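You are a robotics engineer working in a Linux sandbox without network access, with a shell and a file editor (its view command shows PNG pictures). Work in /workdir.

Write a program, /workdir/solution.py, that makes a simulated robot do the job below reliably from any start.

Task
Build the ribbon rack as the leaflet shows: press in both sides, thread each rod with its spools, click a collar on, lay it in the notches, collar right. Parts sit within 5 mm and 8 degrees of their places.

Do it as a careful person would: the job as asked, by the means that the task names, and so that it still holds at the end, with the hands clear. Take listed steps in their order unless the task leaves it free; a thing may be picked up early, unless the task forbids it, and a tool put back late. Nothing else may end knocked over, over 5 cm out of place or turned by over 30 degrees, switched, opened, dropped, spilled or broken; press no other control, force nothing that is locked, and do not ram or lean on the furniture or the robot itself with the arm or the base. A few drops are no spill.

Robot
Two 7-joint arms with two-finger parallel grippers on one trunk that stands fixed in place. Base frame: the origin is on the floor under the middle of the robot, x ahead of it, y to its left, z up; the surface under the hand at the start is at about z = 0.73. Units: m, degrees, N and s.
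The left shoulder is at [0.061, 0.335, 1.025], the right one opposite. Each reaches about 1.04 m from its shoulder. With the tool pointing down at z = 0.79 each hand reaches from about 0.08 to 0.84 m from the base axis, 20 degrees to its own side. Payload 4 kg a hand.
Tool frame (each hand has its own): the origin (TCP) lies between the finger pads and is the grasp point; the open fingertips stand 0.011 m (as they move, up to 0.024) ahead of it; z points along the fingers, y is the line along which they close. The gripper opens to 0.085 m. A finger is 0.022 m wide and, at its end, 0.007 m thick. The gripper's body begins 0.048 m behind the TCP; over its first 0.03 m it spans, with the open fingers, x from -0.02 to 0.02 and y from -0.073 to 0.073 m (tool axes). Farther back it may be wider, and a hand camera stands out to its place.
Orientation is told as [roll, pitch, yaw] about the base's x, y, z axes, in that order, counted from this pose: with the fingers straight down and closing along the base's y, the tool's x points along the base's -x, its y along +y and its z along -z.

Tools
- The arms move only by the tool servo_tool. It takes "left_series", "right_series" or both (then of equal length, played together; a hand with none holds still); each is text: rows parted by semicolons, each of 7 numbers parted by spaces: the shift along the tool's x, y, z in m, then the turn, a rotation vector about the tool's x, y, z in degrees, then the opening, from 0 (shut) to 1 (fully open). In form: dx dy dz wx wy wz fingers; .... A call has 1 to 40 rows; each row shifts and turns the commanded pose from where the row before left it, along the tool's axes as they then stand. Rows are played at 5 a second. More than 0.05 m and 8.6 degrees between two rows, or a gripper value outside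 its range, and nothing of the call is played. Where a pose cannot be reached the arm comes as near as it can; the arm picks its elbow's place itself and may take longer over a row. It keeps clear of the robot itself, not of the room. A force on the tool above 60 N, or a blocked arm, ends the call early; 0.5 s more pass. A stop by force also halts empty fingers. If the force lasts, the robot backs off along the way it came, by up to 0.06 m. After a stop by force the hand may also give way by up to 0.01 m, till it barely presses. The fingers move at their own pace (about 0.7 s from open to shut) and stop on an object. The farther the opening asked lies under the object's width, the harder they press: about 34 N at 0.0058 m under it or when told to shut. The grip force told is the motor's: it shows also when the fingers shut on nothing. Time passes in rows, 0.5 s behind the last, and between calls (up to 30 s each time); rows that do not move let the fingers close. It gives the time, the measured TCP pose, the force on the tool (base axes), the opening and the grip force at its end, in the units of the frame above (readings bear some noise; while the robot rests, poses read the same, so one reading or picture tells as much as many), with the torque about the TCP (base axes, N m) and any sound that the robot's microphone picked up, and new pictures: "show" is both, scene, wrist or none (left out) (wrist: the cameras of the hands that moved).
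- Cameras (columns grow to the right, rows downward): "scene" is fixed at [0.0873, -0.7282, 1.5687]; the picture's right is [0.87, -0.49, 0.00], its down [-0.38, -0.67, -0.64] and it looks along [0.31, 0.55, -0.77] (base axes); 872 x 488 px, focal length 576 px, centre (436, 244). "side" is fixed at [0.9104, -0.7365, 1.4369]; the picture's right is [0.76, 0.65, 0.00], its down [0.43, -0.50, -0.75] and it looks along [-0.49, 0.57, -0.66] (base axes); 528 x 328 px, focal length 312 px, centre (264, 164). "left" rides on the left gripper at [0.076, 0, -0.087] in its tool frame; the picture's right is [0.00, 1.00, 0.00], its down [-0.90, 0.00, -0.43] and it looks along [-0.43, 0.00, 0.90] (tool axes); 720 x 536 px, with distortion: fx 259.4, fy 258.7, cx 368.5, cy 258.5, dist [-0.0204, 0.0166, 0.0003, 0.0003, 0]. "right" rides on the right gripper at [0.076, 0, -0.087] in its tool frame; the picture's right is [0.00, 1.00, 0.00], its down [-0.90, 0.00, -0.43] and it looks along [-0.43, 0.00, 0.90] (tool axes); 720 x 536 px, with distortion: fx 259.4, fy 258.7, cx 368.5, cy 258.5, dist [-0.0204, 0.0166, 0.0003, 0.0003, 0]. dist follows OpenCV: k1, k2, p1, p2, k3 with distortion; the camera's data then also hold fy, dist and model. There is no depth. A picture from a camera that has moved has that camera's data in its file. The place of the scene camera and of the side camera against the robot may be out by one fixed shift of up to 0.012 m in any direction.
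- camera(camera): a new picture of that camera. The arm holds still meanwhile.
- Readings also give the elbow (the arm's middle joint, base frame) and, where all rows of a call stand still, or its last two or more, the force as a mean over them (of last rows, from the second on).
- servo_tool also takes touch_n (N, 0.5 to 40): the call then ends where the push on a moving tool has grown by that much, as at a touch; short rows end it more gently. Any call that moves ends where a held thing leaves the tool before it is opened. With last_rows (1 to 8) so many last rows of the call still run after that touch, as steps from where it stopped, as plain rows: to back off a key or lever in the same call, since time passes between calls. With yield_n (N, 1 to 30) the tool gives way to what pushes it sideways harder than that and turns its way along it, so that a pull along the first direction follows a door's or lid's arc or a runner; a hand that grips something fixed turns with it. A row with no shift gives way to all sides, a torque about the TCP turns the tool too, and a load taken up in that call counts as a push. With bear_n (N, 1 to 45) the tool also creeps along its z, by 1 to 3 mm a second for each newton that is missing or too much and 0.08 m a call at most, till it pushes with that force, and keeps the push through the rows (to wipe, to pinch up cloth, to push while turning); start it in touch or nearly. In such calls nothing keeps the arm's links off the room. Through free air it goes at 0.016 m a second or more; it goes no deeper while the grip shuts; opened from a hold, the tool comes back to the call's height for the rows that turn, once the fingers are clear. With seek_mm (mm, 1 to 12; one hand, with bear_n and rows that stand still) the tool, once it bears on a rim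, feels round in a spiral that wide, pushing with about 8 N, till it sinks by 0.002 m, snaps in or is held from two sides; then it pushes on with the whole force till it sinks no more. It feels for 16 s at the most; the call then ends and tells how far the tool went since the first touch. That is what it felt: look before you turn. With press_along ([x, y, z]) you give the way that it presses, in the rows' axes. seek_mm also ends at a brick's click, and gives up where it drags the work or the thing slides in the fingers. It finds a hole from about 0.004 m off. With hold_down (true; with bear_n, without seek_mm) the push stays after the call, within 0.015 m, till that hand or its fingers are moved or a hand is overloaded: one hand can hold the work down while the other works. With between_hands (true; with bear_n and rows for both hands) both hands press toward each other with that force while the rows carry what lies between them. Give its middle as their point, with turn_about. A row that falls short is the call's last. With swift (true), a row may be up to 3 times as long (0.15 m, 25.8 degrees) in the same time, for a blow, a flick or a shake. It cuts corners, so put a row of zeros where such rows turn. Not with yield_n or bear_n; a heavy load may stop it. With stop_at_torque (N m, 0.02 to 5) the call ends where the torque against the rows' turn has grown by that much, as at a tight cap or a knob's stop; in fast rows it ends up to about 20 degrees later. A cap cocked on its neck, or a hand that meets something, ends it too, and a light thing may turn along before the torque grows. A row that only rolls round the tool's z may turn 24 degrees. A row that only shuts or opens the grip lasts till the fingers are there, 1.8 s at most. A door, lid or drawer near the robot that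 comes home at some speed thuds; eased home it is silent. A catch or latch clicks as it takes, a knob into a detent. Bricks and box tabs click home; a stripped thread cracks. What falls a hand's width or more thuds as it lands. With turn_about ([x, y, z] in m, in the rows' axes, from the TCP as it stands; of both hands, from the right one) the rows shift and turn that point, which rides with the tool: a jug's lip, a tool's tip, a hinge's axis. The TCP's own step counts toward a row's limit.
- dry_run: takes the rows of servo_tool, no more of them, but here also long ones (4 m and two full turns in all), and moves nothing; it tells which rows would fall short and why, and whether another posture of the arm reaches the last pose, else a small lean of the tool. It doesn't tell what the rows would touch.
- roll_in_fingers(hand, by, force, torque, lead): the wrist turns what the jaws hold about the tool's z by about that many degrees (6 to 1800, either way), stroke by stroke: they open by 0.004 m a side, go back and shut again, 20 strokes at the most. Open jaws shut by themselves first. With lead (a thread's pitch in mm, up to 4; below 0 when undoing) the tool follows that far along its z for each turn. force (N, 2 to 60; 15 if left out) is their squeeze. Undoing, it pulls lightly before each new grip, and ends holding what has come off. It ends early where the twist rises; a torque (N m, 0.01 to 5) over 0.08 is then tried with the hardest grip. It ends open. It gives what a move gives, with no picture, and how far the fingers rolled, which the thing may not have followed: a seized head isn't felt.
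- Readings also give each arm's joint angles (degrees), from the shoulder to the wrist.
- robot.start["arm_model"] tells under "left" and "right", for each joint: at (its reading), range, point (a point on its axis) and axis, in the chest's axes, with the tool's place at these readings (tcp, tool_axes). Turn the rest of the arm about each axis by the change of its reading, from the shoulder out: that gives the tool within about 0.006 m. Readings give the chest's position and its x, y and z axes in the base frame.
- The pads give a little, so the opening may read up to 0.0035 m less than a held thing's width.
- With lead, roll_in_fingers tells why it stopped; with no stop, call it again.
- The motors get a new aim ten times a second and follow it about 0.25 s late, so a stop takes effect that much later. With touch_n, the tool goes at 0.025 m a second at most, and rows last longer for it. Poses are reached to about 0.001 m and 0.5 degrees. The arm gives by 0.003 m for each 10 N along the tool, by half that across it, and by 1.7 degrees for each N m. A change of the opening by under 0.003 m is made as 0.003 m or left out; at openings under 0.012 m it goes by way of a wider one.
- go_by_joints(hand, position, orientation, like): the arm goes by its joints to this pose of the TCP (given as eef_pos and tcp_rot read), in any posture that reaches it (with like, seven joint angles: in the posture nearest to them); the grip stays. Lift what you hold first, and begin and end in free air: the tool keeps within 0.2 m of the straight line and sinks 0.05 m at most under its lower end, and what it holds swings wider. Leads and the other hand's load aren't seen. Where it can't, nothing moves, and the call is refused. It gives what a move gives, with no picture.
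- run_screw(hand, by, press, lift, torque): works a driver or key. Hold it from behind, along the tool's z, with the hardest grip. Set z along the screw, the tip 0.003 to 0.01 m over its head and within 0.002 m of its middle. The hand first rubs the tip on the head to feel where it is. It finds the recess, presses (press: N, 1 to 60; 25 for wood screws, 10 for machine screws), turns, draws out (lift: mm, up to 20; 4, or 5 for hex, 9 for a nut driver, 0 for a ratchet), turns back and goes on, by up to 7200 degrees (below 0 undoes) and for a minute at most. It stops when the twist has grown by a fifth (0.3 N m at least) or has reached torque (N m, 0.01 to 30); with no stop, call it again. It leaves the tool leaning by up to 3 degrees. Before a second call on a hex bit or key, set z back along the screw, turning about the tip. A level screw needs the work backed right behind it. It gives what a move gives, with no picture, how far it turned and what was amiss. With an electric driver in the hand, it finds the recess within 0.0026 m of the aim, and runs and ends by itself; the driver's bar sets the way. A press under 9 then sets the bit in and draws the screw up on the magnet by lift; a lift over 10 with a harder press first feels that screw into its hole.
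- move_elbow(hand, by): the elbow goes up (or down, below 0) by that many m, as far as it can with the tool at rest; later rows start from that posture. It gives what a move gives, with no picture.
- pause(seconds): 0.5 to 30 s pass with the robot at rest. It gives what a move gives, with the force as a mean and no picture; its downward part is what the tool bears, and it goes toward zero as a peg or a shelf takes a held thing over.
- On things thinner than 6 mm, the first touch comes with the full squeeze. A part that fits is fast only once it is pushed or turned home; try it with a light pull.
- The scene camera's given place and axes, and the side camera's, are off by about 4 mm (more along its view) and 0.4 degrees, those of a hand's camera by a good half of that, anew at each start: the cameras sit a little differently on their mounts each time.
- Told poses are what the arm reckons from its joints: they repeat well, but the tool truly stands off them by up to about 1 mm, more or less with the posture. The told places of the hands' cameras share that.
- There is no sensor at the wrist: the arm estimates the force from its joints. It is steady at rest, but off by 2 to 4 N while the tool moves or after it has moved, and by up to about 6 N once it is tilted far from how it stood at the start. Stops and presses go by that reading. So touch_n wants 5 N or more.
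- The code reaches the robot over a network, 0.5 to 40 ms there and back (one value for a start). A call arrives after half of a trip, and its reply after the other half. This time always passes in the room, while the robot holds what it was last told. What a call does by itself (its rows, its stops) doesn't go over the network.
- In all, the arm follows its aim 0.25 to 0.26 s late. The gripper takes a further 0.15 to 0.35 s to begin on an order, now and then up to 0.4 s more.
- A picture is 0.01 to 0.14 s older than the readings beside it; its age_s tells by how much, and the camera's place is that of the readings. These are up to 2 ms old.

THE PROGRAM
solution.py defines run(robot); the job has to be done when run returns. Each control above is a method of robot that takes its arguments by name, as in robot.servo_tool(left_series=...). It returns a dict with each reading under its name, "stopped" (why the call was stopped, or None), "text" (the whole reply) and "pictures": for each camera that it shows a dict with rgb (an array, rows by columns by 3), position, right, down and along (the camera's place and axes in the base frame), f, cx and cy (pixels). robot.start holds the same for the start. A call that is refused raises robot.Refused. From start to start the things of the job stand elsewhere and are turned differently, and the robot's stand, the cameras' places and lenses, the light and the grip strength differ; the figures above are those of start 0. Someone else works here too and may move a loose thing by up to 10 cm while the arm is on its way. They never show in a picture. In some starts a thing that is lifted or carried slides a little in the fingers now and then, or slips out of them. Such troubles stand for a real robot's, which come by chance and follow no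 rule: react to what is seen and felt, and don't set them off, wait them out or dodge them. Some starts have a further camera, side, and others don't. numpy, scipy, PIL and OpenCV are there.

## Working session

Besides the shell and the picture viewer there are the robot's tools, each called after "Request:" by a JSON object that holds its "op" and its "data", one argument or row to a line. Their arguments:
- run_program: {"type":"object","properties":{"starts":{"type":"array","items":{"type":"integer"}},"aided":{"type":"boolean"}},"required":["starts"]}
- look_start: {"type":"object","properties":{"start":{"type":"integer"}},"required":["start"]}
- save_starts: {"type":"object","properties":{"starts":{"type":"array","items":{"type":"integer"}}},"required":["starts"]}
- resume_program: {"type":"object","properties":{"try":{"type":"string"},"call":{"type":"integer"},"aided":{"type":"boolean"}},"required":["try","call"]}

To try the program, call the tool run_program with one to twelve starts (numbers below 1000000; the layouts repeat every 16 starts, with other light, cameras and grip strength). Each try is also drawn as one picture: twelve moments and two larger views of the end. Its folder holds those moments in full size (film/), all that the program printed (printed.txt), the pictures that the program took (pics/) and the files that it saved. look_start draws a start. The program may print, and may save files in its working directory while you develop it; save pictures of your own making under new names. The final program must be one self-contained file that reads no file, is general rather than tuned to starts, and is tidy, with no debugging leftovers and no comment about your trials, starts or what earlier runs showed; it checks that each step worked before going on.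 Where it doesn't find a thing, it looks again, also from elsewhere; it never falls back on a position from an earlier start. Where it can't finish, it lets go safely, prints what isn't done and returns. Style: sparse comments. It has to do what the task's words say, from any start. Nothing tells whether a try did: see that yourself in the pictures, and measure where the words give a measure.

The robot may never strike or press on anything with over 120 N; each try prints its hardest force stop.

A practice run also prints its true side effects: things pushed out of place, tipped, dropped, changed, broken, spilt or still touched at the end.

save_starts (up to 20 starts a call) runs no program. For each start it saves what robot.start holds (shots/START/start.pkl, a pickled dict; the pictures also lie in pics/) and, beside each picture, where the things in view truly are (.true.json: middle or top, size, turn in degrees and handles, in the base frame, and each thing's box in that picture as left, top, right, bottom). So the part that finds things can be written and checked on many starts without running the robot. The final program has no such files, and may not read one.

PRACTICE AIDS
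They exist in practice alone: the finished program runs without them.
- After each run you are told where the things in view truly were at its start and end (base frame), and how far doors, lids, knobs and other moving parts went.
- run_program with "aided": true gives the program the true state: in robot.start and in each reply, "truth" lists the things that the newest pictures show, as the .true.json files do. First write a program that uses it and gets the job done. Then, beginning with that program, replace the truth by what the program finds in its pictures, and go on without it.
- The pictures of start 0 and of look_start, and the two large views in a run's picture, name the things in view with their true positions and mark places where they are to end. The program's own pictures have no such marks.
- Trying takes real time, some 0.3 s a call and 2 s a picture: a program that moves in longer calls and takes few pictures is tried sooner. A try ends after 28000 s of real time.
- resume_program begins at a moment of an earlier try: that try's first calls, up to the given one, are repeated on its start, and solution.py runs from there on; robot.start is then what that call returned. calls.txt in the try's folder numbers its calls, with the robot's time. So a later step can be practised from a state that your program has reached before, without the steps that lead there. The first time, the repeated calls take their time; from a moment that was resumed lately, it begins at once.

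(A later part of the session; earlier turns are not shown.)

```bash
cd /workdir && cat src/30_vision.py
```

```text
# ---------------------------------------------------------------- pictures

def sample(image, uv):
    flat = uv.reshape(-1, 2).astype(np.float32)
    padded = np.resize(flat, (len(flat) // 256 + 1, 256, 2))
    values = cv2.remap(image, padded, None, cv2.INTER_LINEAR, borderMode=cv2.BORDER_REPLICATE)
    return values.reshape(-1, *image.shape[2:])[:len(flat)].reshape(uv.shape[:-1] + image.shape[2:])


def vivid(colours):
    return colours + 2.5 * (colours - colours.mean(-1, keepdims=True))


def grain(image):
    """For each pixel the doubled direction of the edge there: of length 1 on a clear edge, 0 on a plain face."""
    gx, gy = (cv2.Sobel(image, cv2.CV_32F, 1 - i, i, scale=1 / 8) for i in (0, 1))
    xx, yy, xy = (np.sum(a * b, -1) for a, b in ((gx, gx), (gy, gy), (gx, gy)))
    return np.stack([xx - yy, 2 * xy], -1) / (xx + yy + 40)[..., None]


def doubled(normals):
    return np.stack([normals[..., 0] ** 2 - normals[..., 1] ** 2, 2 * normals[..., 0] * normals[..., 1]], -1)


class Shot:
    """A picture from a hand's camera. Its own mount takes up the error of the arm's reckoning in that posture."""
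    MOUNT_SPREAD = 0.7, 0.2

    def __init__(self, picture, arm):
        self.arm, self.gap, self.mat_colour = arm, round(arm.gap / MM), None
        self.told, self.mount = camera_pose(picture), HERE
        self.tool = self.told @ arm.lens.inv
        self.focal = vec(picture["f"], picture.get("fy", picture["f"]))
        self.middle = vec(picture["cx"], picture["cy"])
        self.dist = np.array(picture.get("dist", np.zeros(5)), float)
        rgb = picture["rgb"].astype(np.float32)
        self.size = vec(rgb.shape[1], rgb.shape[0])
        self.image = cv2.GaussianBlur(rgb, (0, 0), 0.7) * np.float32(150 / max(np.median(rgb[:len(rgb) // 2]), 40))

    @property
    def pose(self):
        return self.told @ self.arm.mount @ self.mount

    def grain(self):
        return grain(vivid(self.image))

    def hand(self):
        return [solid.at(self.tool) for solid in hand_solids(self.gap)[:15]]

    def unhidden(self):
        """1 for the pixels that look past the hand."""
        width, height = self.size.astype(int)
        uv = np.mgrid[3:height:6, 3:width:6][::-1].transpose(1, 2, 0)
        rays = np.c_[((uv - self.middle) / self.focal).reshape(-1, 2), np.ones(uv.size // 2)]
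        hidden = np.any([solid.hides(self.pose.p, self.pose @ rays, 3 * MM) for solid in self.hand], axis=0)
        mask = cv2.resize(np.float32(~hidden).reshape(uv.shape[:2]), (width, height))
        mask[[0, 1, -2, -1]] = mask[:, [0, 1, -2, -1]] = 0
        return mask

    def sight(self, parts, masked=()):
        """For each pixel how far ahead the view is free of these parts; 0 on the hand and on the masked solids."""
        sight = np.full_like(self.unhidden, 9)
        beads = np.vstack([np.c_[part.pose @ part.beads[:, :3], part.beads[:, 3]] for part in parts])
        depths, uv = self.pose.local(beads[:, :3])[:, 2], np.int32(np.round(self.project(beads[:, :3])))
        for i in np.argsort(-depths)[:np.sum(depths > 0.04)]:
            cv2.circle(sight, uv[i], int(1 + beads[i, 3] * self.focal[0] / depths[i]), depths[i] + 0.01, -1)
        for beads in map(Solid.beads, masked):
            cv2.fillConvexPoly(sight, cv2.convexHull(np.int32(np.round(self.project(beads[beads[:, 3] == 0, :3])))), 0)
        return sight * (self.unhidden > 0.5)

    def read(self, image, points):
        """The layers of the image at these points, and which of the points its last layer has in sight."""
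        values = sample(image, self.project(points))
        return values[..., :-1], values[..., -1] > np.abs((points - self.pose.p) @ self.pose.axis)

    def project(self, points):
        q = self.pose.local(points)
        x, y = (np.clip(q[..., i] / np.maximum(q[..., 2], 1e-4), -3, 3) for i in (0, 1))
        k1, k2, p1, p2, k3 = self.dist
        r = x * x + y * y
        gain = 1 + r * (k1 + r * (k2 + r * k3))
        bent = [x * gain + 2 * p1 * x * y + p2 * (r + 2 * x * x), y * gain + p1 * (r + 2 * y * y) + 2 * p2 * x * y]
        return np.stack(bent, -1) * self.focal + self.middle

    def colours(self, points):
        """The colours at far points, and which of them the hand does not hide."""
        uv = self.project(points)
        return sample(self.image, uv), sample(self.unhidden, uv) > 0.9

    def sees(self, points, solids):
        uv = self.project(points)
        seen = np.all((uv > 4) & (uv < self.size - 5), axis=1)
        if seen.any():
            eye, middle = self.pose.p, points[seen].mean(0)
            spread, way = norm(points[seen] - middle).max(), unit(middle - eye)
            for solid in self.hand + solids:
                if norm(np.cross(solid.pose.p - eye, way)) < spread + norm(solid.half) + 3 * MM:
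                    seen &= ~solid.hides(eye, points, (1.5 if solid in self.hand else -0.3) * MM)
        return seen

    def trace(self, part, solids):
        """The part's visible outline: points, their pixels, and the outline's normals in the picture."""
        points, tangents = part.outline(self.pose.p)
        seen = isinstance(part, Pads) | self.sees(points, solids)
        points, tangents = points[seen], tangents[seen]
        uv = self.project(points)
        return points, uv, unit(self.project(points + 1e-4 * tangents) - uv)[:, ::-1] * [1, -1]

    def agreement(self, uv, normals):
        return np.sum(sample(self.grain, uv) * doubled(normals), -1)

    def best_slide(self, uv, normals, limit):
        span = np.arange(-round(limit), round(limit) + 1)
        slides = np.array(list(itertools.product(span, span)), float)
        every = 1 + len(uv) // 120
        uv, normals = uv[::every] + slides[:, None], normals[::every]
        contrast = np.sqrt(norm(vivid(sample(self.image, uv + normals) - sample(self.image, uv - normals))))
        score = (self.agreement(uv, normals) * np.minimum(contrast, 8)).mean(1)
        return slides[np.argmax(score * (1 - 0.15 * (norm(slides) / max(limit, 1)) ** 2))]

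    def nearest_edges(self, uv, normals, reach):
        """Along each normal: the offset of the best edge within reach, and a weight for it."""
        offsets = np.arange(-reach - 1, reach + 1.01, 0.5)
        across = uv[:, None] + offsets[:, None] * normals[:, None]
        profile = sum(sample(self.image, across + k * normals[:, None, ::-1] * [1, -1]) for k in (-1, 0, 1)) / 3
        slope, offsets = norm(vivid(profile[:, 2:] - profile[:, :-2])), offsets[1:-1]
        peaks = (slope[:, 1:-1] >= slope[:, :-2]) & (slope[:, 1:-1] > slope[:, 2:])
        aligned = np.maximum(self.agreement(across[:, 2:-2], normals[:, None]), 0)
        score = peaks * aligned * np.sqrt(slope[:, 1:-1]) * np.exp(-(offsets[1:-1] / reach) ** 2)
        rows, best = np.arange(len(uv)), score.argmax(1)
        a, b, c = (slope[rows, best + k] for k in range(3))
        fine = np.clip(0.25 * (a - c) / np.minimum(a - 2 * b + c, -1e-6), -0.25, 0.25)
        return offsets[best + 1] + fine, (score.max(1) > 0) * aligned[rows, best] ** 2


class Guess:
    """What is known of a part's pose beforehand: its spread in mm and degrees, along these axes."""

    def __init__(self, part, shift, spin, axes=np.eye(3), pivot=None, shots=None):
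        self.part, self.pose, self.shots = part, part.pose, shots
        self.pivot = part.pose.local(part.centre if pivot is None else pivot)
        spreads = (np.ones(3) * shift * MM, np.radians(np.ones(3) * spin))
        self.weights = np.zeros((6, 6))
        for i, spread in zip((0, 3), spreads):
            self.weights[i:i + 3, i:i + 3] = axes @ np.diag(spread ** -2.0) @ axes.T

    def strayed(self):
        now, then = self.part.pose, self.pose
        return np.r_[now @ self.pivot - then @ self.pivot, turn_of(now.R @ then.R.T)]

    def nudge(self, twist):
        pivot, spin = self.part.pose @ self.pivot, turn(twist[3:])
        self.part.pose = Pose(pivot + twist[:3] + spin @ (self.part.pose.p - pivot), spin @ self.part.pose.R)


def adjust(guesses, shots, scenery, slide=0.0, reaches=(3, 2, 1.5), calibrate=()):
    """Moves the parts, and the mounts of the arms and shots to calibrate, till the outlines lie on the pictures' edges.
    Returns for each part the share of its visible outline that does, and how many points of it are visible."""
    size = 6 * (len(guesses) + len(calibrate))
    for round_, reach in enumerate(reaches):
        matches, tally = [], np.zeros((len(guesses), 2))
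        for i, guess in enumerate(guesses):
            others = [solid for part in scenery if part is not guess.part for solid in part.solids]
            for shot in guess.shots or shots:
                points, uv, normals = shot.trace(guess.part, others)
                if len(points) < 8:
                    continue
                if slide and round_ == 0:
                    pixels = slide * shot.focal[0] / norm(points[0] - shot.pose.p)
                    uv = uv + shot.best_slide(uv, normals, min(30, pixels))
                offsets, weights = shot.nearest_edges(uv, normals, reach)
                tally[i] += np.sum(np.sqrt(weights) * (np.abs(offsets) < 1.2)), len(points)
                found = uv + offsets[:, None] * normals
                matches.append((i, shot, guess.part.pose.local(points), found, normals, weights))
        for step in range(4):
            H, b = np.zeros((size, size)), np.zeros(size)
            for i, shot, local, found, normals, weights in matches:
                points = guesses[i].part.pose @ local
                uv = shot.project(points + 1e-5 * np.eye(4, 3)[:, None])
                miss = np.sum((found - uv[3]) * normals, 1)
                pull = np.sum((uv[:3] - uv[3]) * normals, 2).T / 1e-5
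                J = np.zeros((len(points), size))
                J[:, 6 * i:6 * i + 6] = np.c_[pull, np.cross(points - guesses[i].part.pose @ guesses[i].pivot, pull)]
                for j, camera in enumerate(calibrate, len(guesses)):
                    if camera in (shot, shot.arm):
                        eye = shot.pose
                        J[:, 6 * j:6 * j + 6] = -np.c_[pull @ eye.R, np.cross(points - eye.p, pull) @ eye.R]
                scale = reach / 3 if step or round_ else 30
                weights = weights / (1 + (miss / scale) ** 2)
                H, b = H + J.T @ (J * weights[:, None]), b + J.T @ (weights * miss)
            for i, guess in enumerate(guesses):
                H[6 * i:6 * i + 6, 6 * i:6 * i + 6] += guess.weights
                b[6 * i:6 * i + 6] -= guess.weights @ guess.strayed()
            for j, camera in enumerate(calibrate, len(guesses)):
                firmness = np.repeat(camera.MOUNT_SPREAD * vec(MM, np.pi / 180), 3) ** -2
                H[6 * j:6 * j + 6, 6 * j:6 * j + 6] += np.diag(firmness)
                b[6 * j:6 * j + 6] -= firmness * HERE.twist_to(camera.mount)
            twists = np.linalg.solve(H, b).reshape(-1, 6)
            for guess, twist in zip(guesses, twists):
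                guess.nudge(twist)
            for camera, twist in zip(calibrate, twists[len(guesses):]):
                camera.mount = camera.mount @ HERE.nudged(twist)
    return tally[:, 0] / np.maximum(tally[:, 1], 1), tally[:, 1]


def calibrate_on_pads(arm, shots):
    """Finds where the camera sits on the hand from its view of the open fingers."""
    fits = []
    for shot in shots:
        pads = Pads(shot.tool)
        support = adjust([Guess(pads, 5, 0.001)], [shot], [], 7 * MM, (6, 4, 3, 2))[0][0]
        fits.append((support, (shot.tool.p - pads.pose.p) @ shot.pose.R))
    best = max(support for support, _ in fits)
    arm.mount = arm.mount @ Pose(np.median([shift for support, shift in fits if support > 0.85 * best], axis=0))


def best_shift(parts, shots, scenery, shifts):
    """Of these shifts, the one that lays the parts' outlines best on the pictures' edges, and how well."""
    total, count = np.zeros(len(shifts)), 20
    for part, shot in itertools.product(parts, shots):
        solids = [solid for other in scenery if other is not part for solid in other.solids]
        points, _, normals = shot.trace(part, solids)
        if len(points):
            total += shot.agreement(shot.project(points + shifts[:, None]), normals).sum(1)
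            count += len(points)
    return total.max() / count, shifts[total.argmax()]


class Chart:
    """The edges that several pictures show on level planes over a stretch of the table."""
    CELL = 1.5 * MM

    def __init__(self, shots, low, high):
        self.shots, self.levels = shots, {}
        self.points = grid(*(np.arange(a, b, self.CELL) for a, b in zip(low[:2], high)), [0])[:, :, 0]

    def level(self, height):
        if height not in self.levels:
            total, count = 0, 0.5
            for shot in self.shots:
                colours, seen = shot.colours(self.points + height * MM * UP)
                total, count = total + grain(colours) * seen[..., None], count + seen[..., None]
            self.levels[height] = np.float32(total / count)
        return self.levels[height]

    def match(self, points, tangents):
        cells, heights = np.round(points[:, :2] / self.CELL).astype(int), np.round(points[:, 2] / MM / 2) * 2
        middle, total = np.abs(cells).max(), 0
        for height in set(heights):
            here, kernel = heights == height, np.zeros((2 * middle + 1, 2 * middle + 1, 2), np.float32)
            np.add.at(kernel, tuple((cells[here] + middle).T), -doubled(tangents[here, 1::-1]) / len(cells))
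            for i in (0, 1):
                total += cv2.filter2D(self.level(height)[..., i], -1, kernel[..., i], borderType=cv2.BORDER_CONSTANT)
        return total

    def candidates(self, part, floor, attitude, count):
        """The best places, as (score, pose), for the part resting on the floor in one of its attitudes."""
        rest, yaws = part.rests[attitude]
        part = copy.copy(part)
        part.pose = rest.shifted(floor * UP)
        points, tangents = part.outline(10 * UP)
        top = np.abs(tangents[:, 2]) < 0.4
        for solid in part.solids:
            top &= ~solid.hides(10 * UP, points + MM * UP, 0.3 * MM)
        spins = [about(UP, yaw) for yaw in yaws]
        scores = np.array([self.match(points[top] @ spin.T, tangents[top] @ spin.T) for spin in spins])
        best, found = scores.max(0), []
        for _ in range(count):
            cell = np.unravel_index(best.argmax(), best.shape)
            found.append((best[cell], Pose(self.points[cell], spins[scores[:, cell[0], cell[1]].argmax()]) @ part.pose))
            best[norm(self.points - self.points[cell]) < 22 * MM] = -1
        return found


class Silhouette:
    """Rates poses of a part by the colours that its probes fall on in several pictures."""

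    def __init__(self, part, shots, likeness, sights):
        points, colours, weights = zip(*part.probes)
        names = sorted(set(colours))
        self.part, self.shots, self.sights, self.random = part, shots, sights, np.random.default_rng(0)
        self.points, self.weights = mm(*points) - part.CENTRE, np.array(weights)
        self.layers = [names.index(colour) for colour in colours]
        self.maps = [np.dstack([cv2.GaussianBlur(likeness(shot, name), (0, 0), 1.5) for name in names] + [sight])
                     for shot, sight in zip(shots, sights)]

    def rate(self, centres, axes):
        total, count = 0, 10
        for shot, image in zip(self.shots, self.maps):
            along, toward = axes[..., 2], unit(shot.pose.p - centres)
            if isinstance(self.part, Ring):
                along = along * np.sign(np.sum(along * toward, -1, keepdims=True))
            if not isinstance(self.part, Side):
                sideways = unit(np.cross(along, toward))
                axes = np.stack([np.cross(sideways, along), sideways, along], -1)
            values, seen = shot.read(image, centres[:, None] + self.points @ axes.transpose(0, 2, 1))
            likeness = values[:, np.arange(len(self.points)), self.layers]
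            if isinstance(self.part, Side):
                seen = seen * np.sum(axes[..., 1] * toward, -1, keepdims=True) ** 2
            total = total + ((likeness - (self.weights < 0)) * seen) @ self.weights
            count = count + seen @ np.abs(self.weights)
        return total / count

    def scatter(self, cloud, solids):
        """The best of many random poses about the cloud's points and outside the solids, no two of them alike."""
        if not len(cloud):
            return []
        centres = self.random.choice(cloud, 15000) + self.random.normal(size=(15000, 3)) * 8 * MM
        axes = Rotation.from_quat(self.random.normal(size=(15000, 4))).as_matrix()
        scores, poses = in_batches(self.rate, 1000, centres, axes), []
        scores -= np.any([solid.distance(centres) < 3 * MM for solid in solids], axis=0)
        for _ in range(16):
            best = scores.argmax()
            poses.append(Pose(centres[best], axes[best]) @ Pose(-self.part.CENTRE))
            near = norm(centres - centres[best]) < 0.03
            scores -= near * (0.03 + (angle(axes[..., 2], axes[best, :, 2]) < 30))
        return poses

    def climb(self, pose):
        """The best score and pose that random steps from this pose lead to."""
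        centre, R = pose @ self.part.CENTRE, pose.R
        for spread in mm(12, 9, 6, 4, 3, 2, 1.5, 1):
            steps = spread * self.random.normal(size=(3, 150, 3)) * self.random.random((3, 150, 1))
            steps[:, 0] = 0
            centres = centre + steps[0] + 3 * steps[1, :, :1] * R[:, 2] * isinstance(self.part, Rod)
            axes = Rotation.from_rotvec(steps[2] / min(np.abs(self.points).max(), 0.08)).as_matrix() @ R
            scores = self.rate(centres, axes)
            centre, R = centres[scores.argmax()], axes[scores.argmax()]
        return scores.max(), Pose(centre, R) @ Pose(-self.part.CENTRE)

    def fits(self, poses, least=0.6):
        """The good poses to be found from these, the best first."""
        return [pose for score, pose in sorted(map(self.climb, poses), key=lambda fit: -fit[0]) if score > least]


def stretches(cloud, count):
    """The middles and directions of straight stretches, as long as a rod, that the cloud fills best."""
    random, found = np.random.default_rng(0), []
    while len(found) < count and len(cloud) > 15:
        some = cloud[random.permutation(len(cloud))[:1500]]
        first, second = np.nonzero(np.abs(norm(some[:150, None] - some) - 0.07) < 0.04)
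        pairs = random.permutation(len(first))[:600]
        if not len(pairs):
            break
        middles, axes = (some[first[pairs]] + some[second[pairs]]) / 2, unit(some[first[pairs]] - some[second[pairs]])
        along = np.einsum("ijk,ik->ij", some - middles[:, None], axes)
        aside = np.sqrt(np.abs(norm(some - middles[:, None]) ** 2 - along ** 2)) + (np.abs(along) > 0.08)
        near, beside = aside < 4 * MM, np.abs(aside - 16 * MM) < 4 * MM
        filled = lambda a, keep: len(set(np.round(a[keep] / (6 * MM))))
        best = np.argmax([filled(a, keep) - 0.7 * filled(a, shun) for a, keep, shun in zip(along, near, beside)])
        middle, axis = middles[best] + axes[best] * np.median(along[best, near[best]]), axes[best]
        found.append((middle, axis))
        cloud = cloud[(norm(np.cross(cloud - middle, axis)) > 9 * MM) | (norm(cloud - middle) > 0.08)]
    return found
```

```bash
cd /workdir && cat src/40_scene.py
```

```text
# ---------------------------------------------------------------- what lies where

HUES = {"blue": (0.37, 0.54, 1), "gold": (1, 0.88, 0.45), "green": (0.55, 1, 0.87), "pink": (1, 0.71, 0.92),
        "red": (1, 0.38, 0.45), "white": (0.83, 0.89, 1)}

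# In the kit's frame, whose origin is under the middle of the base.
MAT = mm(-210, -500, 0), mm(260, 500, 170)
TABLE = box((-200, 900), (-1200, 1200), (-60, 0))
BRINKS = [box((-400, -185), (-900, 900), (-100, 0)), box((-400, 400), (455, 900), (-100, 0)),
          box((-400, 400), (-900, -455), (-100, 0))]
CLUTTER = [box((-200, 300), (485, 900), (0, 50)), box((320, 900), (-300, 900), (0, 260))]


def name_colour(rgb):
    """From a colour given relative to the mat's."""
    name = min(HUES, key=lambda hue: norm(rgb / rgb.max() - HUES[hue]))
    if name == "white" and rgb.max() < 1:
        return "black" if rgb.max() < 0.75 else None
    return name if norm(rgb / rgb.max() - HUES[name]) < 0.22 else None


def is_at(rod, pose, within):
    return bool(rod.pose) and norm(rod.pose.p - pose.p) < within and angle(rod.pose.axis, pose.axis) < 5


class Scene:
    def __init__(self):
        self.kit = self.leaflet = None
        self.base, self.blocks, self.rails = Base(), [], []
        self.sides, self.rods = [Side() for _ in range(2)], [Rod() for _ in range(3)]
        self.rings = [Collar() for _ in range(3)]
        self.rows = []

    @property
    def holders(self):
        return self.blocks + self.rails

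    @property
    def movable(self):
        return [self.base] + self.sides + self.rods + self.rings

    @property
    def parts(self):
        return self.holders + [part for part in self.movable if part.pose]

    @property
    def missing(self):
        return [part for part in self.movable if not part.pose]

    def solids(self, *but):
        return [solid for part in self.parts if part not in but for solid in part.solids]

    def obstacles(self, *but):
        return self.solids(*but) + self.leaflet.solids + [solid.at(self.kit) for solid in CLUTTER]

    def surroundings(self, *but):
        return self.obstacles(*but) + [TABLE.at(self.kit)]

    def uncharted(self):
        """The room in which lost parts may be standing."""
        places = [part.last_seen for part in self.missing if part.last_seen is not None]
        return [drum(70, 0, 155).at(Pose([*place[:2], self.kit.p[2]])) for place in places]

    def block_of(self, rod):
        return next((block for block in self.blocks if is_at(rod, block.seat, 9 * MM)), None)

    def free_holders(self, part):
        """The blocks or rails in which the part could stand."""
        others = self.solids(part, *self.holders)
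        return [holder for holder in {Rod: self.blocks, Side: self.rails}.get(type(part), [])
                if clearance([holder.seat.advanced(0.02)], part.beads, others)[0] > 2 * MM]

    def is_on_base(self, part):
        return self.base.solids[0].distance(part.centre * [1, 1, 0] + self.base.centre * UP) < 10 * MM

    def is_pinned(self, part):
        return clearance([part.pose.shifted(8 * MM * UP)], part.beads, self.solids(part))[0] < -2 * MM

    def is_laid(self, rod):
        return rod.fastened and bool(self.base.pose) and is_at(rod, self.base.notches(rod.row), 5 * MM)

    def anchor(self, shots):
        """Finds the base, and by it the mat with its blocks and leaflet."""
        score, pose = Chart(shots, (0.25, -0.45), (0.95, 0.35)).candidates(self.base, 0.738, 0, 1)[0]
        if score < 0.42:
            raise Trouble("the base is not in sight")
        self.base.pose = pose
        adjust([Guess(self.base, 5, (0.2, 0.2, 2))], shots, [], 6 * MM)
        self.lay_out()

    def lay_out(self):
        ahead = unit(self.base.pose.R[:, 0] * [1, 1, 0])
        self.kit = Pose(self.base.pose.p - Base.HEIGHT * MM * UP, swing(AHEAD, ahead))
        self.blocks = [Block(self.kit @ Pose(mm(x, 135, Block.HEIGHT))) for x in (-106, -6, 94)]
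        self.rails = [Rails(self.kit @ Pose(mm(3.75, y, Rails.HEIGHT))) for y in (-125, -175)]
        self.leaflet = Leaflet(self.kit @ Pose(mm(155, 0, 0), about(LEFT, -60) @ about(UP, -90)))

    def guess(self, part, shots):
        """How far a part at rest may move in a fit; one picture tells little of heights and tilts."""
        rise = 2 if len(shots) > 1 else 0.5
        if len(shots) == 1 and (isinstance(part, Block) or isinstance(part, Rod) and self.block_of(part)):
            return Guess(part, 1.2, (0.05, 0.05, 1))
        askew = isinstance(part, Ring) and 4 < angle(part.pose.axis, UP) % 90 < 86
        askew |= isinstance(part, Side) and angle(part.pose.axis, UP) > 2
        if askew or isinstance(part, Rod):
            return Guess(part, (3, 3, 2 * rise), 4 * rise)
        return Guess(part, (3, 3, 0.3 if isinstance(part, Block) else rise), (0.05, 0.05, 2))

    def calibrate(self, shots, arms, slide=0.0):
        """Fits the cameras' mounts and all that is found to one another."""
        guesses = [self.guess(part, shots) for part in self.parts]
        for shot in map(copy.copy, shots):
            shot.mount = HERE
            guesses.append(Guess(Pads(shot.tool), 0.2, 2, shots=[shot]))
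        adjust(guesses, shots, self.parts, slide, (4, 3, 2, 1.5), arms + shots)

    def register(self, shot):
        """Trims the shot's mount to the known parts, if it shows enough of them."""
        fixed = [Guess(part, 0.01, 0.01) for part in self.parts]
        support, count = adjust(fixed, [shot], self.parts, 0, (4, 3, 2), [shot])
        if support @ count < 0.5 * count.sum() + 20:
            shot.mount = HERE

    def mat_colour(self, shot):
        if shot.mat_colour is None:
            patches = grid(np.arange(-180, 150, 10), np.r_[-420:-200:10, 100:420:10], [0]).reshape(-1, 3)
            colours, seen = shot.colours(self.kit @ (patches * MM))
            shot.mat_colour = np.median(colours[seen], axis=0) if seen.sum() > 20 else np.float32(150)
        return shot.mat_colour

    def colour_at(self, pose, patch, shots):
        """The colour of a patch, given as points and normals in that frame."""
        points, normals, colours = pose @ patch[0], patch[1] @ pose.R.T, []
        for shot in shots:
            seen = shot.sees(points, self.solids()) & (angle(shot.pose.p - points, normals) < 68)
            colours += list(sample(shot.image, shot.project(points))[seen] / self.mat_colour(shot))
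        return name_colour(np.median(colours, axis=0)) if len(colours) > 3 else None

    def read_leaflet(self, shot):
        """The rows' colours, back row first and each from flange to collar."""
        page = self.leaflet.pose
        slides = grid(np.arange(-12, 13), np.arange(-12, 13), [0]).reshape(-1, 3) * MM @ page.R.T
        score, slide = best_shift([self.leaflet], [shot], [], slides)
        cell = grid([-1.5, 0, 1.5], [-5, 0, 5], [0]).reshape(-1, 3) * MM
        rows = [[self.colour_at(page.shifted(slide), (cell + mm(x, y, 0), UP), [shot]) for x in Leaflet.CELLS]
                for y in Leaflet.ROWS]
        if score < 0.3 or any(colour not in HUES for row in rows for colour in row):
            raise Trouble("the leaflet cannot be read")
        self.rows = [row + [Collar.colour] for row in rows]
        self.rings += [Spool(colour) for row in rows for colour in row]

    def fit(self, part, shots, slide=0.0):
        """Refines the part's pose if the pictures bear it out. Returns how well they do; None if it is out of view."""
        before, guess = part.pose, self.guess(part, shots)
        support, count = (a[0] for a in adjust([guess], shots, self.parts, slide))
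        if support < part.sure or count < 25:
            part.pose = before
        return support if count >= 25 else None

    def shows_colours(self, part, shots):
        if isinstance(part, Ring):
            return self.colour_at(part.pose, part.skin(), shots) == part.colour
        return self.miscoloured(part, shots) < 2

    def miscoloured(self, part, shots):
        """How many of the spools on a rod show a colour that is not theirs."""
        spools = enumerate(part.rings[:4]) if isinstance(part, Rod) else []
        return sum(self.colour_at(part.ring_pose(i, spool), spool.girth(), shots) not in (spool.colour, None)
                   for i, spool in spools)

    def overlaps(self, part, pose, depth=5 * MM):
        solids = self.solids(part, *self.holders) + self.leaflet.solids + [TABLE.at(self.kit.advanced(-3 * MM))]
        return clearance([pose], part.beads, solids)[0] < -depth

    def follow_mat(self, shots):
        """If nothing is where it was, the mat may have slid with everything on it."""
        if best_shift(self.parts, shots, self.parts, np.zeros((1, 3)))[0] < 0.3:
            span = np.arange(-60, 61, 2) * MM
            score, slide = best_shift(self.parts, shots, self.parts, grid(span, span, [0]).reshape(-1, 3))
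            if score > 0.4:
                self.kit = self.kit.shifted(slide)
                for part in self.parts + [self.leaflet]:
                    part.pose = part.pose.shifted(slide)

    def review(self, shots):
        """Forgets the places of the parts that the pictures show to be gone."""
        self.follow_mat(shots)
        for shot in shots:
            self.register(shot)
        laid = [rod for rod in self.rods if self.is_laid(rod)]
        for part in self.movable:
            support = self.fit(part, shots, 4 * MM) if part.pose else None
            if isinstance(part, Rod) and part.pose and part.rings and not part.fastened:
                self.recount(part, shots)
                support = self.fit(part, shots)
            if support is not None and support < part.sure or part in laid and not self.base.pose:
                part.lose()

    def recount(self, rod, shots):
        """Takes from the top of a rod's list the rings that are not on it."""
        rings, fits = rod.rings, [(0, len(rod.rings), rod.pose)]
        for count in range(len(rings), -1, -1):
            rod.rings, rod.pose = rings[:count], max(fits)[2]
            support = self.fit(rod, shots) or 0
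            if support >= rod.sure:
                fits.append((support + 0.04 * count, count, rod.pose))
        _, count, rod.pose = max(fits)
        rod.rings = rings[:count]
        self.rings += rings[count:]

    def search(self, shots):
        """Looks for the missing parts all over the mat."""
        corners = self.kit @ grid(*np.transpose(MAT)).reshape(-1, 3)
        chart = Chart(shots, corners.min(0), corners.max(0))
        self.search_rests(chart, (Base, Side, Spool))
        self.search_rests(chart, [Side], 0, Base.HEIGHT * MM)
        self.search_sides(shots)
        self.search_bare_rods(shots)
        for rod in self.rods:
            if rod.rings and not rod.pose:
                self.search_loaded_rod(rod, shots)
        for attitude, floor in ((0, 0), (1, 0), (2, 0), (0, Base.HEIGHT), (2, Base.HEIGHT), (1, Base.HEIGHT)):
            self.search_rests(chart, (Spool, Collar), attitude, floor * MM)
        for ring in self.rings:
            if not ring.pose:
                self.search_by_colour(ring, [ring.colour], shots)

    def search_rests(self, chart, kinds, attitude=0, floor=0.0):
        for kind in kinds:
            wanted = [part for part in self.missing if type(part) is kind]
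            if not wanted:
                continue
            places = chart.candidates(wanted[0], self.kit.p[2] + floor, attitude, 22 if issubclass(kind, Ring) else 4)
            for (score, pose), part in itertools.product(places, wanted):
                if score > 0.25 and not part.pose:
                    part.pose = pose
                    if not self.shows_colours(part, chart.shots) or self.overlaps(part, pose):
                        part.pose = None
                    elif (self.fit(part, chart.shots, 3 * MM) or 0) < part.sure:
                        part.pose = None

    def likeness(self, shot, colour):
        """How much each pixel looks like bare wood, a collar, or ribbon of that colour."""
        rgb = np.maximum(shot.image / self.mat_colour(shot), 0.05)
        brightness = rgb.max(2)
        hue = rgb / brightness[..., None]
        if colour == "wood":
            red, green, blue = np.log(rgb).transpose(2, 0, 1)
            warm, ruddy = red - blue, red - green
            margins = ((warm + 0.22 * np.clip(red, -0.2, 0.7) - 0.09) / 0.07, (0.12 + 0.3 * warm - ruddy) / 0.05,
                       (ruddy + 0.07) / 0.04)
        elif colour == "black":
            margins = (0.72 - brightness) / 0.15, (hue[..., 2] - 0.8) / 0.1, (hue.min(2) - 0.55) / 0.1
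        else:
            off = {name: norm(hue - HUES[name]) for name in HUES}
            margins = ((0.3 - off[colour]) / 0.1, off[colour] == np.min(list(off.values()), axis=0),
                       (brightness - (1.1 if colour == "white" else 0.25)) / 0.1)
        return np.float32(np.prod(np.clip(margins, 0, 1), axis=0))

    def cloud(self, shots, colours, sights):
        """Points that show these colours in the pictures that have them in sight, and belong to no known part."""
        def showing(points):
            points, (hits, views) = self.kit @ points, np.zeros((2, len(points)))
            for shot, image in zip(shots, maps):
                hit, seen = shot.read(image, points)
                hits, views = hits + seen * hit[:, 0], views + seen
                points, hits, views = (a[views - hits < 1.5] for a in (points, hits, views))
            return points[(views > 1 + ("wood" in colours)) & (hits > 0.78 * views)]

        maps = [np.dstack([np.max([self.likeness(shot, colour) for colour in colours], axis=0), np.float32(sight)])
                for shot, sight in zip(shots, sights)]
        space = grid(*(np.arange(a + 3 * MM, b, 4 * MM, np.float32) for a, b in zip(*MAT)))
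        points = in_batches(showing, 60000, space.reshape(-1, 3))
        for solid in self.surroundings():
            points = points[solid.distance(points) > 2 * MM]
        return points[self.leaflet.solids[0].distance(points) > 12 * MM]

    def silhouette(self, part, shots):
        """For a wooden part, leaving out of account the wood that is known."""
        wood = [solid for other in self.holders + self.sides + self.rods for solid in other.solids]
        wood += self.base.solids[len(Base.BOARD):]
        return Silhouette(part, shots, self.likeness, [shot.sight(self.parts, wood) for shot in shots])

    def slim_things(self, shot):
        """The picture's sight, without the broad stretches of wood."""
        wood = self.likeness(shot, "wood") > 0.1
        broad = cv2.dilate(np.float32(cv2.blur(np.float32(wood), (71, 71)) > 0.72), np.ones((51, 51)))
        return shot.sight(self.parts) * (1 - broad * wood)

    def search_sides(self, shots):
        """Finds sides however they lie or lean."""
        for side in self.sides:
            if not side.pose:
                silhouette = self.silhouette(side, shots)
                cloud = self.cloud(shots, ["wood"], silhouette.sights)
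                poses = silhouette.scatter(cloud[norm(cloud - self.kit.p) < 0.36], self.surroundings())
                poses = silhouette.fits(poses)[:3]
                flips = [Pose(Side.CENTRE) @ spun(axis, 180) @ Pose(-Side.CENTRE) for axis in np.eye(3)]
                poses += [pose @ flip for pose in poses for flip in flips]
                self.settle(side, silhouette.fits(poses)[:5], shots)

    def search_bare_rods(self, shots):
        wanted = [rod for rod in self.rods if not rod.pose and not rod.rings]
        if not wanted:
            return
        poses = [block.seat for block in self.blocks]
        for middle, axis in stretches(self.cloud(shots, ["wood"], map(self.slim_things, shots)), 16):
            poses += [Pose(middle, swing(UP, way * axis)) @ Pose(-Rod.CENTRE) for way in (1, -1)]
        for _ in range(len(wanted) + 1):
            poses = self.silhouette(wanted[0], shots).fits(poses)
            if any(self.settle(wanted[0], [pose], shots) for pose in poses[:10]):
                wanted.pop(0)
            if not wanted:
                return

    def search_loaded_rod(self, rod, shots):
        """Without its collar clicked on, it may have shed some of its rings."""
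        rings, usual = list(rod.rings), [block.seat for block in self.blocks]
        usual += [self.base.notches(row) for row in range(3) if self.base.pose]
        while rod.rings and not self.settle(rod, usual, shots):
            self.search_by_colour(rod, {ring.colour for ring in rod.rings} - {"white", "black"} or {"white"}, shots)
            if rod.pose or rod.fastened:
                break
            rod.rings.pop()
        self.search_bare_rods(shots)
        rod.rings = rings
        if rod.pose and not rod.fastened:
            self.recount(rod, shots)

    def search_by_colour(self, part, colours, shots):
        """Finds a ring or a loaded rod wherever and however it lies."""
        silhouette = Silhouette(part, shots, self.likeness, [shot.sight(self.parts) for shot in shots])
        poses = silhouette.scatter(self.cloud(shots, colours, silhouette.sights), self.surroundings())
        poses = silhouette.fits(poses, 0.4 if isinstance(part, Rod) else 0.55)
        self.settle(part, [pose for pose in poses if not self.overlaps(part, pose, 10 * MM)][:6], shots)

    def settle(self, part, poses, shots):
        """Gives the part the best pose near one of these, if the pictures bear one out."""
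        fits = [(part.sure, None)]
        for pose, reach in itertools.product(poses, (0, 22) if isinstance(part, Rod) else [0]):
            part.pose = pose
            adjust([Guess(part, 4, 4)], shots, self.parts, 0, (5, 3))
            slides = np.arange(-reach, reach + 1)[:, None] * MM * part.pose.axis
            part.pose = part.pose.shifted(best_shift([part], shots, self.parts, slides)[1])
            support = self.fit(part, shots) or 0
            if support >= part.sure and not self.overlaps(part, part.pose) and self.shows_colours(part, shots):
                fits.append((support, part.pose))
        part.pose = max(fits, key=lambda fit: fit[0])[1]
        return part.pose
```

```bash
cd /workdir && cat src/50_plan.py
```

```text
# ---------------------------------------------------------------- choosing grasps and ways

Grip = collections.namedtuple("Grip", "cost tool width depths")
Plan = collections.namedtuple("Plan", "cost arm part tool width opening goal direct", defaults=[False])
NO_PLAN = Plan(np.inf, None, None, None, 0, 0, None)
PLAY = 4 * MM
PADS = Pose(mm(0, 0, 12))


def cheapest(plans):
    return min([NO_PLAN, *plans], key=lambda plan: plan.cost)


def tight_gap(width):
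    """The opening that gives the full squeeze; the fingers do not snap shut on a wide load that slips."""
    return width - 8 * MM if width > 20 * MM else 0


def slack_gap(part, width):
    """The opening at which the fingers let go."""
    return width + (5 * MM if isinstance(part, Rod) and part.fastened else 2 * PLAY)


def face_grips():
    return [Grip(tilt / 30 + reverse, Pose(mm(22, 0, 70), leaning(180, tilt, not reverse)), 10 * MM, mm(6))
            for tilt in (0, 8, 16, 24) for reverse in (False, True)]


def edge_grips():
    """For a fallen side: across its high step, to stand it up; from top to bottom or by a tab, just to move it."""
    holds = [(abs(tilt - 45) / 50, Side.HIGH_STEP, z, tilt, 0, 61)
             for tilt, z in ((45, 87), (45, 90), (30, 86), (30, 89), (60, 90), (60, 93), (72, 94))]
    holds += [(0.3, -18, 45.5, 90, 90, 71), (1, -89, 37.5, 90, 90, 55), (3, 49.75, -3.5, 90, 0, 49.5)]
    depths = mm(*range(12, 24))
    return [Grip(cost, Pose(mm(x, 0, z), leaning(face, tilt, on_top) @ about(UP, roll)), width * MM, depths)
            for cost, x, z, tilt, roll, width in holds for face in (90, 270) for on_top in (False, True)]


def grips(part):
    """Ways to hold the part: the tool in its frame, and how far its axis may lie ahead of the TCP."""
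    def grip(cost, height, tilt, camera_on_top, width, *depths):
        return Grip(cost, Pose(mm(0, 0, height), leaning(180, tilt, camera_on_top)), width * MM, mm(*depths))

    if isinstance(part, Side):
        return face_grips() if part.upright else edge_grips()
    if isinstance(part, Spool):
        return [grip(abs(tilt - 38) / 40, 7, tilt, True, 50, *range(4, 15)) for tilt in (38, 30, 46, 58, 70)]
    if isinstance(part, Collar):
        return [grip(abs(tilt - 15) / 40, 6, tilt, True, 30, *range(6, 19)) for tilt in (15, 5, 25, 35, 50, 65)]
    if part.fastened:
        usual = [grip(abs(tilt - 60) / 30 + on_top / 2 + (depth - 12) / 10, 70, tilt, on_top, 50, depth, 16)
                 for tilt in (60, 70, 80, 88) for on_top in (False, True) for depth in (12, 16)]
        holds = [(3, height, tilt, 50) for height in (40, 54, 70, 86, 100) for tilt in (55, 72, 90, 108, 125)]
        holds += [(5, 126, tilt, 30) for tilt in (35, 43, 50, 70)]
        holds += [(5, 14, tilt, 34) for tilt in (110, 130, 140, 150)]
        return usual + [grip(cost, height, tilt, on_top, width, 16, 18, 20) for cost, height, tilt, width in holds
                        for on_top in (False, True) if angle(part.pose.axis, UP) > 10]
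    shaft = itertools.product((42, 52, 64, 76, 88, 102, 116, 132), (40, 55, 70, 82, 100))
    flange = itertools.product([22], (55, 70, 85, 100, 115))
    tip = itertools.product((134, 139), (0, 20, 40, 65, 90) if part.rings else ())
    return [grip(abs(height - 70) / 100 + abs(tilt - 55) / 100 + on_top * 0.3, height, tilt, on_top,
                 2 * Rod.radius_at(height), 8, 12, 15, 17, 19, 20, 21, 21.7)
            for height, tilt in [*shaft, *flange, *tip, (4, 96), (6, 110), (8, 125)] for on_top in (False, True)]


def rolled(part, pose):
    """The poses that look the same as this one for the part."""
    if isinstance(part, Side):
        return [pose]
    level = np.degrees(np.arctan2(pose.R[2, 1], pose.R[2, 0])) if abs(pose.axis[2]) < 0.98 else 0
    return [pose @ spun(UP, level + roll) for roll in range(0, 360, 6 if isinstance(part, Rod) else 10)]


def centred(part, hold, grasp):
    """The part's pose in the tool frame once the fingers have squared it and drawn the grasp point to their middle."""
    if isinstance(part, Side):
        across = np.abs(hold.R[1]).argmax()
        pivot = hold.local(PADS.p)
        pivot[across] = grasp[across]
        pivot, spin = hold @ pivot, swing(hold.R[:, across], LEFT * np.sign(hold.R[1, across]))
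    else:
        pivot, spin = hold @ (hold.local(PADS.p) * UP), swing(hold.axis, hold.axis * [1, 0, 1])
    return Pose(pivot * [1, 0, 1] + spin @ (hold.p - pivot), spin @ hold.R)


def way_in(tool):
    """The most upward direction along which the open fingers pass what lies between them."""
    return unit(UP - tool.R[2, 1] * tool.R[:, 1])


def rate(scene, arm, tools, gaps, obstacles, rise):
    """The cost of working at each tool pose, coming from above; endless where it cannot be done."""
    strain = np.maximum(arm.strain(tools), arm.strain([tool.shifted(rise * UP) for tool in tools]) - 0.15)
    slopes = np.array([tool.R[2] for tool in tools])
    costs = np.where((strain < 0.9) & (slopes[:, 2] < -0.02), strain ** 2 + 0.6 * np.abs(slopes[:, 1]), np.inf)
    able = np.flatnonzero(np.isfinite(costs))
    if len(able):
        beads = np.vstack([hand_beads(round(gap / MM)) for gap in gaps])
        poses = [tools[i].shifted(rise * by) for i in able for by in (0 * UP, 0.3 * UP, UP, 0.6 * way_in(tools[i]))]
        room = clearance(poses, beads, obstacles, 14 * MM).reshape(-1, 4).min(1)
        over_table = clearance(poses[::4], beads, [TABLE.at(scene.kit)]) > 0.5 * MM
        costs[able] += np.where(over_table & (room > 0.5 * MM), 2.5 * (1 - room / (14 * MM)) ** 3, np.inf)
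    for failed in arm.shunned:
        costs += [0.7 * (norm(tool.twist_to(failed) * [1, 1, 1, 0.1, 0.1, 0.1]) < 0.05) for tool in tools]
    return costs


def plan_release(scene, arm, part, start, hold, width, goals):
    """The best (cost, tool pose, goal's index) to let go of the part at one of the goals, given as (cost, pose)."""
    best, obstacles = (np.inf, None, None), scene.obstacles(part)
    for index, (cost, goal) in enumerate(goals):
        if cost < best[0]:
            tools = [pose @ hold.inv for pose in rolled(part, goal)]
            costs = cost + rate(scene, arm, tools, [slack_gap(part, width)], obstacles, 0.05) + arm.effort(start, tools)
            if costs.min() < best[0]:
                best = costs.min(), tools[costs.argmin()], index
    return best


def deepest(tools, grip, floor, part):
    """The tool poses drawn back as far as the hand needs to clear the floor and the rest of the part."""
    beads = hand_beads(round(grip.width / MM))
    poses = [tool.advanced(-depth) for tool in tools for depth in grip.depths]
    fits = clearance(poses, beads[beads[:, 2] > 12 * MM], floor, 3 * MM).reshape(len(tools), -1) > 1.5 * MM
    fits &= clearance(poses[:len(grip.depths)], hand_beads(round((grip.width + 2 * PLAY) / MM)), part.solids) > 2 * MM
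    return [tool.advanced(-grip.depths[fit.argmax()]) for tool, fit in zip(tools, fits) if fit.any()]


def plan_grasp(scene, arm, part, goals):
    """The best grasp from which the part can be brought to a goal."""
    ways = [part.pose]
    if isinstance(part, Ring):
        ways = [way for way in (part.pose, part.pose @ spun(AHEAD, 180)) if way.axis[2] > -0.5]
    best, obstacles = NO_PLAN, scene.obstacles(part)
    floor = [TABLE.at(scene.kit)] + (scene.base.solids[:1] if isinstance(part, Ring) else obstacles)
    for grip, way in itertools.product(sorted(grips(part), key=lambda grip: grip.cost), ways):
        tools = [pose @ grip.tool for pose in rolled(part, way)] if grip.cost < best.cost else []
        steepest = 0.6 if grip.cost < 3 else 0.72
        tools = [tool for tool in tools if abs(tool.R[2, 1]) < steepest and tool.axis[2] < -0.02]
        tools = tools and deepest(tools, grip, floor, part)
        for cost, opening in ((grip.cost, grip.width + 4 * PLAY), (grip.cost + 0.4, grip.width + 2 * PLAY)):
            if not tools:
                break
            opening = min(opening, FULL_GAP)
            shallow = np.maximum(norm(np.array([tool.p for tool in tools]) - way @ grip.tool.p) - 16 * MM, 0)
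            costs = cost + 80 * shallow + rate(scene, arm, tools, [opening, grip.width], obstacles, 0.06)
            if costs.min() < best.cost:
                tool = tools[costs.argmin()]
                further, _, chosen = plan_release(scene, arm, part, tool, tool.inv @ way, grip.width, goals)
                if costs.min() + further < best.cost:
                    best = Plan(costs.min() + further, arm, part, tool, grip.width, opening, goals[chosen][1])
    return best


def slides(scene, part):
    """The shifts that the part has room for along its floor; a rod only lengthwise, since it would roll."""
    ways = circle(1, 0, 8)[0] @ scene.kit.R.T
    if isinstance(part, Rod):
        ways = np.outer([1, -1], unit(part.pose.axis * [1, 1, 0]))
    obstacles = scene.obstacles(part) + [solid.at(scene.kit) for solid in BRINKS]
    for way in ways:
        shifts = np.outer(np.arange(0, 0.125, 0.005), way)
        room = clearance([part.pose.shifted(shift) for shift in shifts], part.beads, obstacles)
        free = shifts[np.minimum.accumulate(room) > min(room[0], 0) - 1.5 * MM]
        yield from free[3:][::-5]


def plan_push(scene, arm, part, slide):
    """The best (cost, tool pose) from which the shut fingers can push the part along."""
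    tips = hand_beads(0)[hand_beads(0)[:, 2] > 8 * MM]
    top = np.max((part.pose @ part.beads[:, :3])[:, 2] + part.beads[:, 3])
    tools = []
    for azimuth, tilt, roll in itertools.product(range(0, 360, 30), (0, 15, 30), (0, 90, 180, 270)):
        tool = Pose([*part.centre[:2], top - 6 * MM], leaning(azimuth, tilt) @ about(UP, roll))
        tool = tool.advanced(-fingertip(0) - 4 * MM * tilt / 30)
        nearing = [tool.shifted(-back * unit(slide)) for back in np.arange(0.13, 0, -2 * MM)]
        tools.append(nearing[np.argmax(clearance(nearing, tips, part.solids, 2 * MM) < 2 * MM) - 1])
    costs = sum(rate(scene, arm, [tool.shifted(share * slide) for tool in tools], [0], scene.obstacles(part), 0.05)
                for share in (0, 0.5, 1))
    return costs.min(), tools[costs.argmin()]


def free_spots(scene, part, count):
    """Goals with much room round them: on the mat or, for a side, on the base."""
    rest, yaws = part.rests[0]
    floors = [(scene.kit, np.arange(-140, 130, 15), np.arange(-430, 390, 15))]
    if isinstance(part, Side):
        floors.append((scene.base.pose, np.arange(-15, 31, 15), np.arange(-45, 46, 15)))
    poses, room = [], []
    for floor, xs, ys in floors:
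        obstacles = scene.obstacles(part) + [solid.at(scene.kit) for solid in BRINKS]
        obstacles = [solid for solid in obstacles if floor is scene.kit or solid.distance(floor @ mm(0, 0, -5)) > 0]
        here = [floor @ Pose(mm(x, y, 0), about(UP, yaw)) @ rest for x in xs for y in ys for yaw in yaws]
        poses, room = poses + here, np.r_[room, clearance(here, part.beads, obstacles, 0.05)]
    centres, axes = np.array([pose @ part.CENTRE for pose in poses]), np.array([pose.axis for pose in poses])
    costs = 10 * (0.05 - room) + 2 * np.maximum(1 - room / 0.012, 0) + 100 * (room < 2 * MM)
    ranks, spots = costs + 0.2 * norm(centres - scene.kit.p), []
    for _ in range(count):
        best = ranks.argmin()
        spots.append((costs[best], poses[best]))
        ranks += 3 * np.maximum(1 - norm(centres - centres[best]) / 0.06, 0) * (angle(axes, axes[best]) < 80)
    return spots


def way_out(arm, obstacles, rise):
    """The lift, straight or a little aslant, that leaves most room for the hand and its load."""
    slants = np.vstack([np.zeros(3), circle(8 * MM, 0, 8)[0]])
    poses = [arm.pose.shifted(slant * min(1, lift / 0.016) + lift * UP)
             for slant in slants for lift in mm(8, 16, 25, 35, 50)]
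    room = clearance(poses, arm.beads(), obstacles, 3 * MM).reshape(len(slants), -1)
    socketed = clearance([arm.pose], arm.beads(), obstacles)[0] < -4 * MM
    slant = slants[0 if socketed else np.argmax(room.min(1) + room.mean(1) - 0.15 * norm(slants))]
    return [arm.pose.shifted(slant + lift * UP) for lift in (0.016, rise)]


def route(arm, goal, bulge, beads, obstacles):
    """The way to the goal, as low as the things in between allow: straight, or bulging as the joints would go.
    Midway the tool comes upright if that spares the arm."""
    start, margin = arm.pose, 18 * MM
    turning = np.abs(arm.postures([goal])[0] - arm.joints)[4:].max()
    count = 3 + int(max(norm(goal.p - start.p) / 0.025, turning / 8))
    path = [Pose(p + bulge * (pose.p - p) * [1, 1, 0], pose.R)
            for p, pose in zip(np.linspace(start.p, goal.p, count), arm.sweep(goal, count))]
    arch = np.sin(np.linspace(0, np.pi, count))
    righting = [np.r_[0, 0, 0, share * turn_of(swing(pose.axis, -UP))] for pose, share in zip(path, arch)]
    paths = [[pose.nudged(upright * twist) for pose, twist in zip(path, righting)] for upright in (0, 0.5, 1)]
    path = min(paths, key=lambda path: max(arm.strain(path).max(), 0.9))
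    lifts = np.arange(0, 0.32, 0.015)
    lifted = [arm.drawn_in(pose.shifted(lift * UP)) for pose in path for lift in lifts]
    blocked = clearance(lifted, beads, obstacles, margin).reshape(count, -1) < margin
    heights = np.array([pose.p[2] for pose in path]) + (blocked * (lifts + 0.015)).max(1)
    heights = ndimage.maximum_filter1d(heights, 3) if blocked.any() else heights
    heights = np.minimum(np.maximum.accumulate(heights), np.maximum.accumulate(heights[::-1])[::-1])
    return [arm.drawn_in(pose.shifted((height - pose.p[2]) * UP)) for pose, height in zip(path, heights)] + [goal]


def viewpoint(arm, eye, target, obstacles):
    """A tool pose that brings the camera to the eye, or near it, looking at the target."""
    options = []
    for pull, aim, roll in itertools.product((0, 0.04, 0.08, 0.14), (-0.18, 0, -0.36), range(0, 360, 15)):
        at = eye + pull * unit((arm.shoulder - eye) * [1, 1, 0])
        R = swing(-UP, target - at) @ about(UP, roll) @ TOOL_DOWN @ swing(vec(aim, 0, 1), UP)
        cost = 8 * pull + abs(aim + 0.18) + 0.1 * norm(turn_of(R @ arm.pose.R.T)) + 0.1 * norm(turn_of(R @ TOOL_DOWN))
        options.append((cost, Pose(at - R @ CAMERA_ON_TOOL, R)))
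    costs, tools = zip(*options)
    strain = arm.strain(tools)
    tight = clearance(tools, hand_beads(85), obstacles) < 0.025
    return tools[np.argmin(costs + strain ** 2 + 10 * (strain > 0.85) + 100 * tight)]
```

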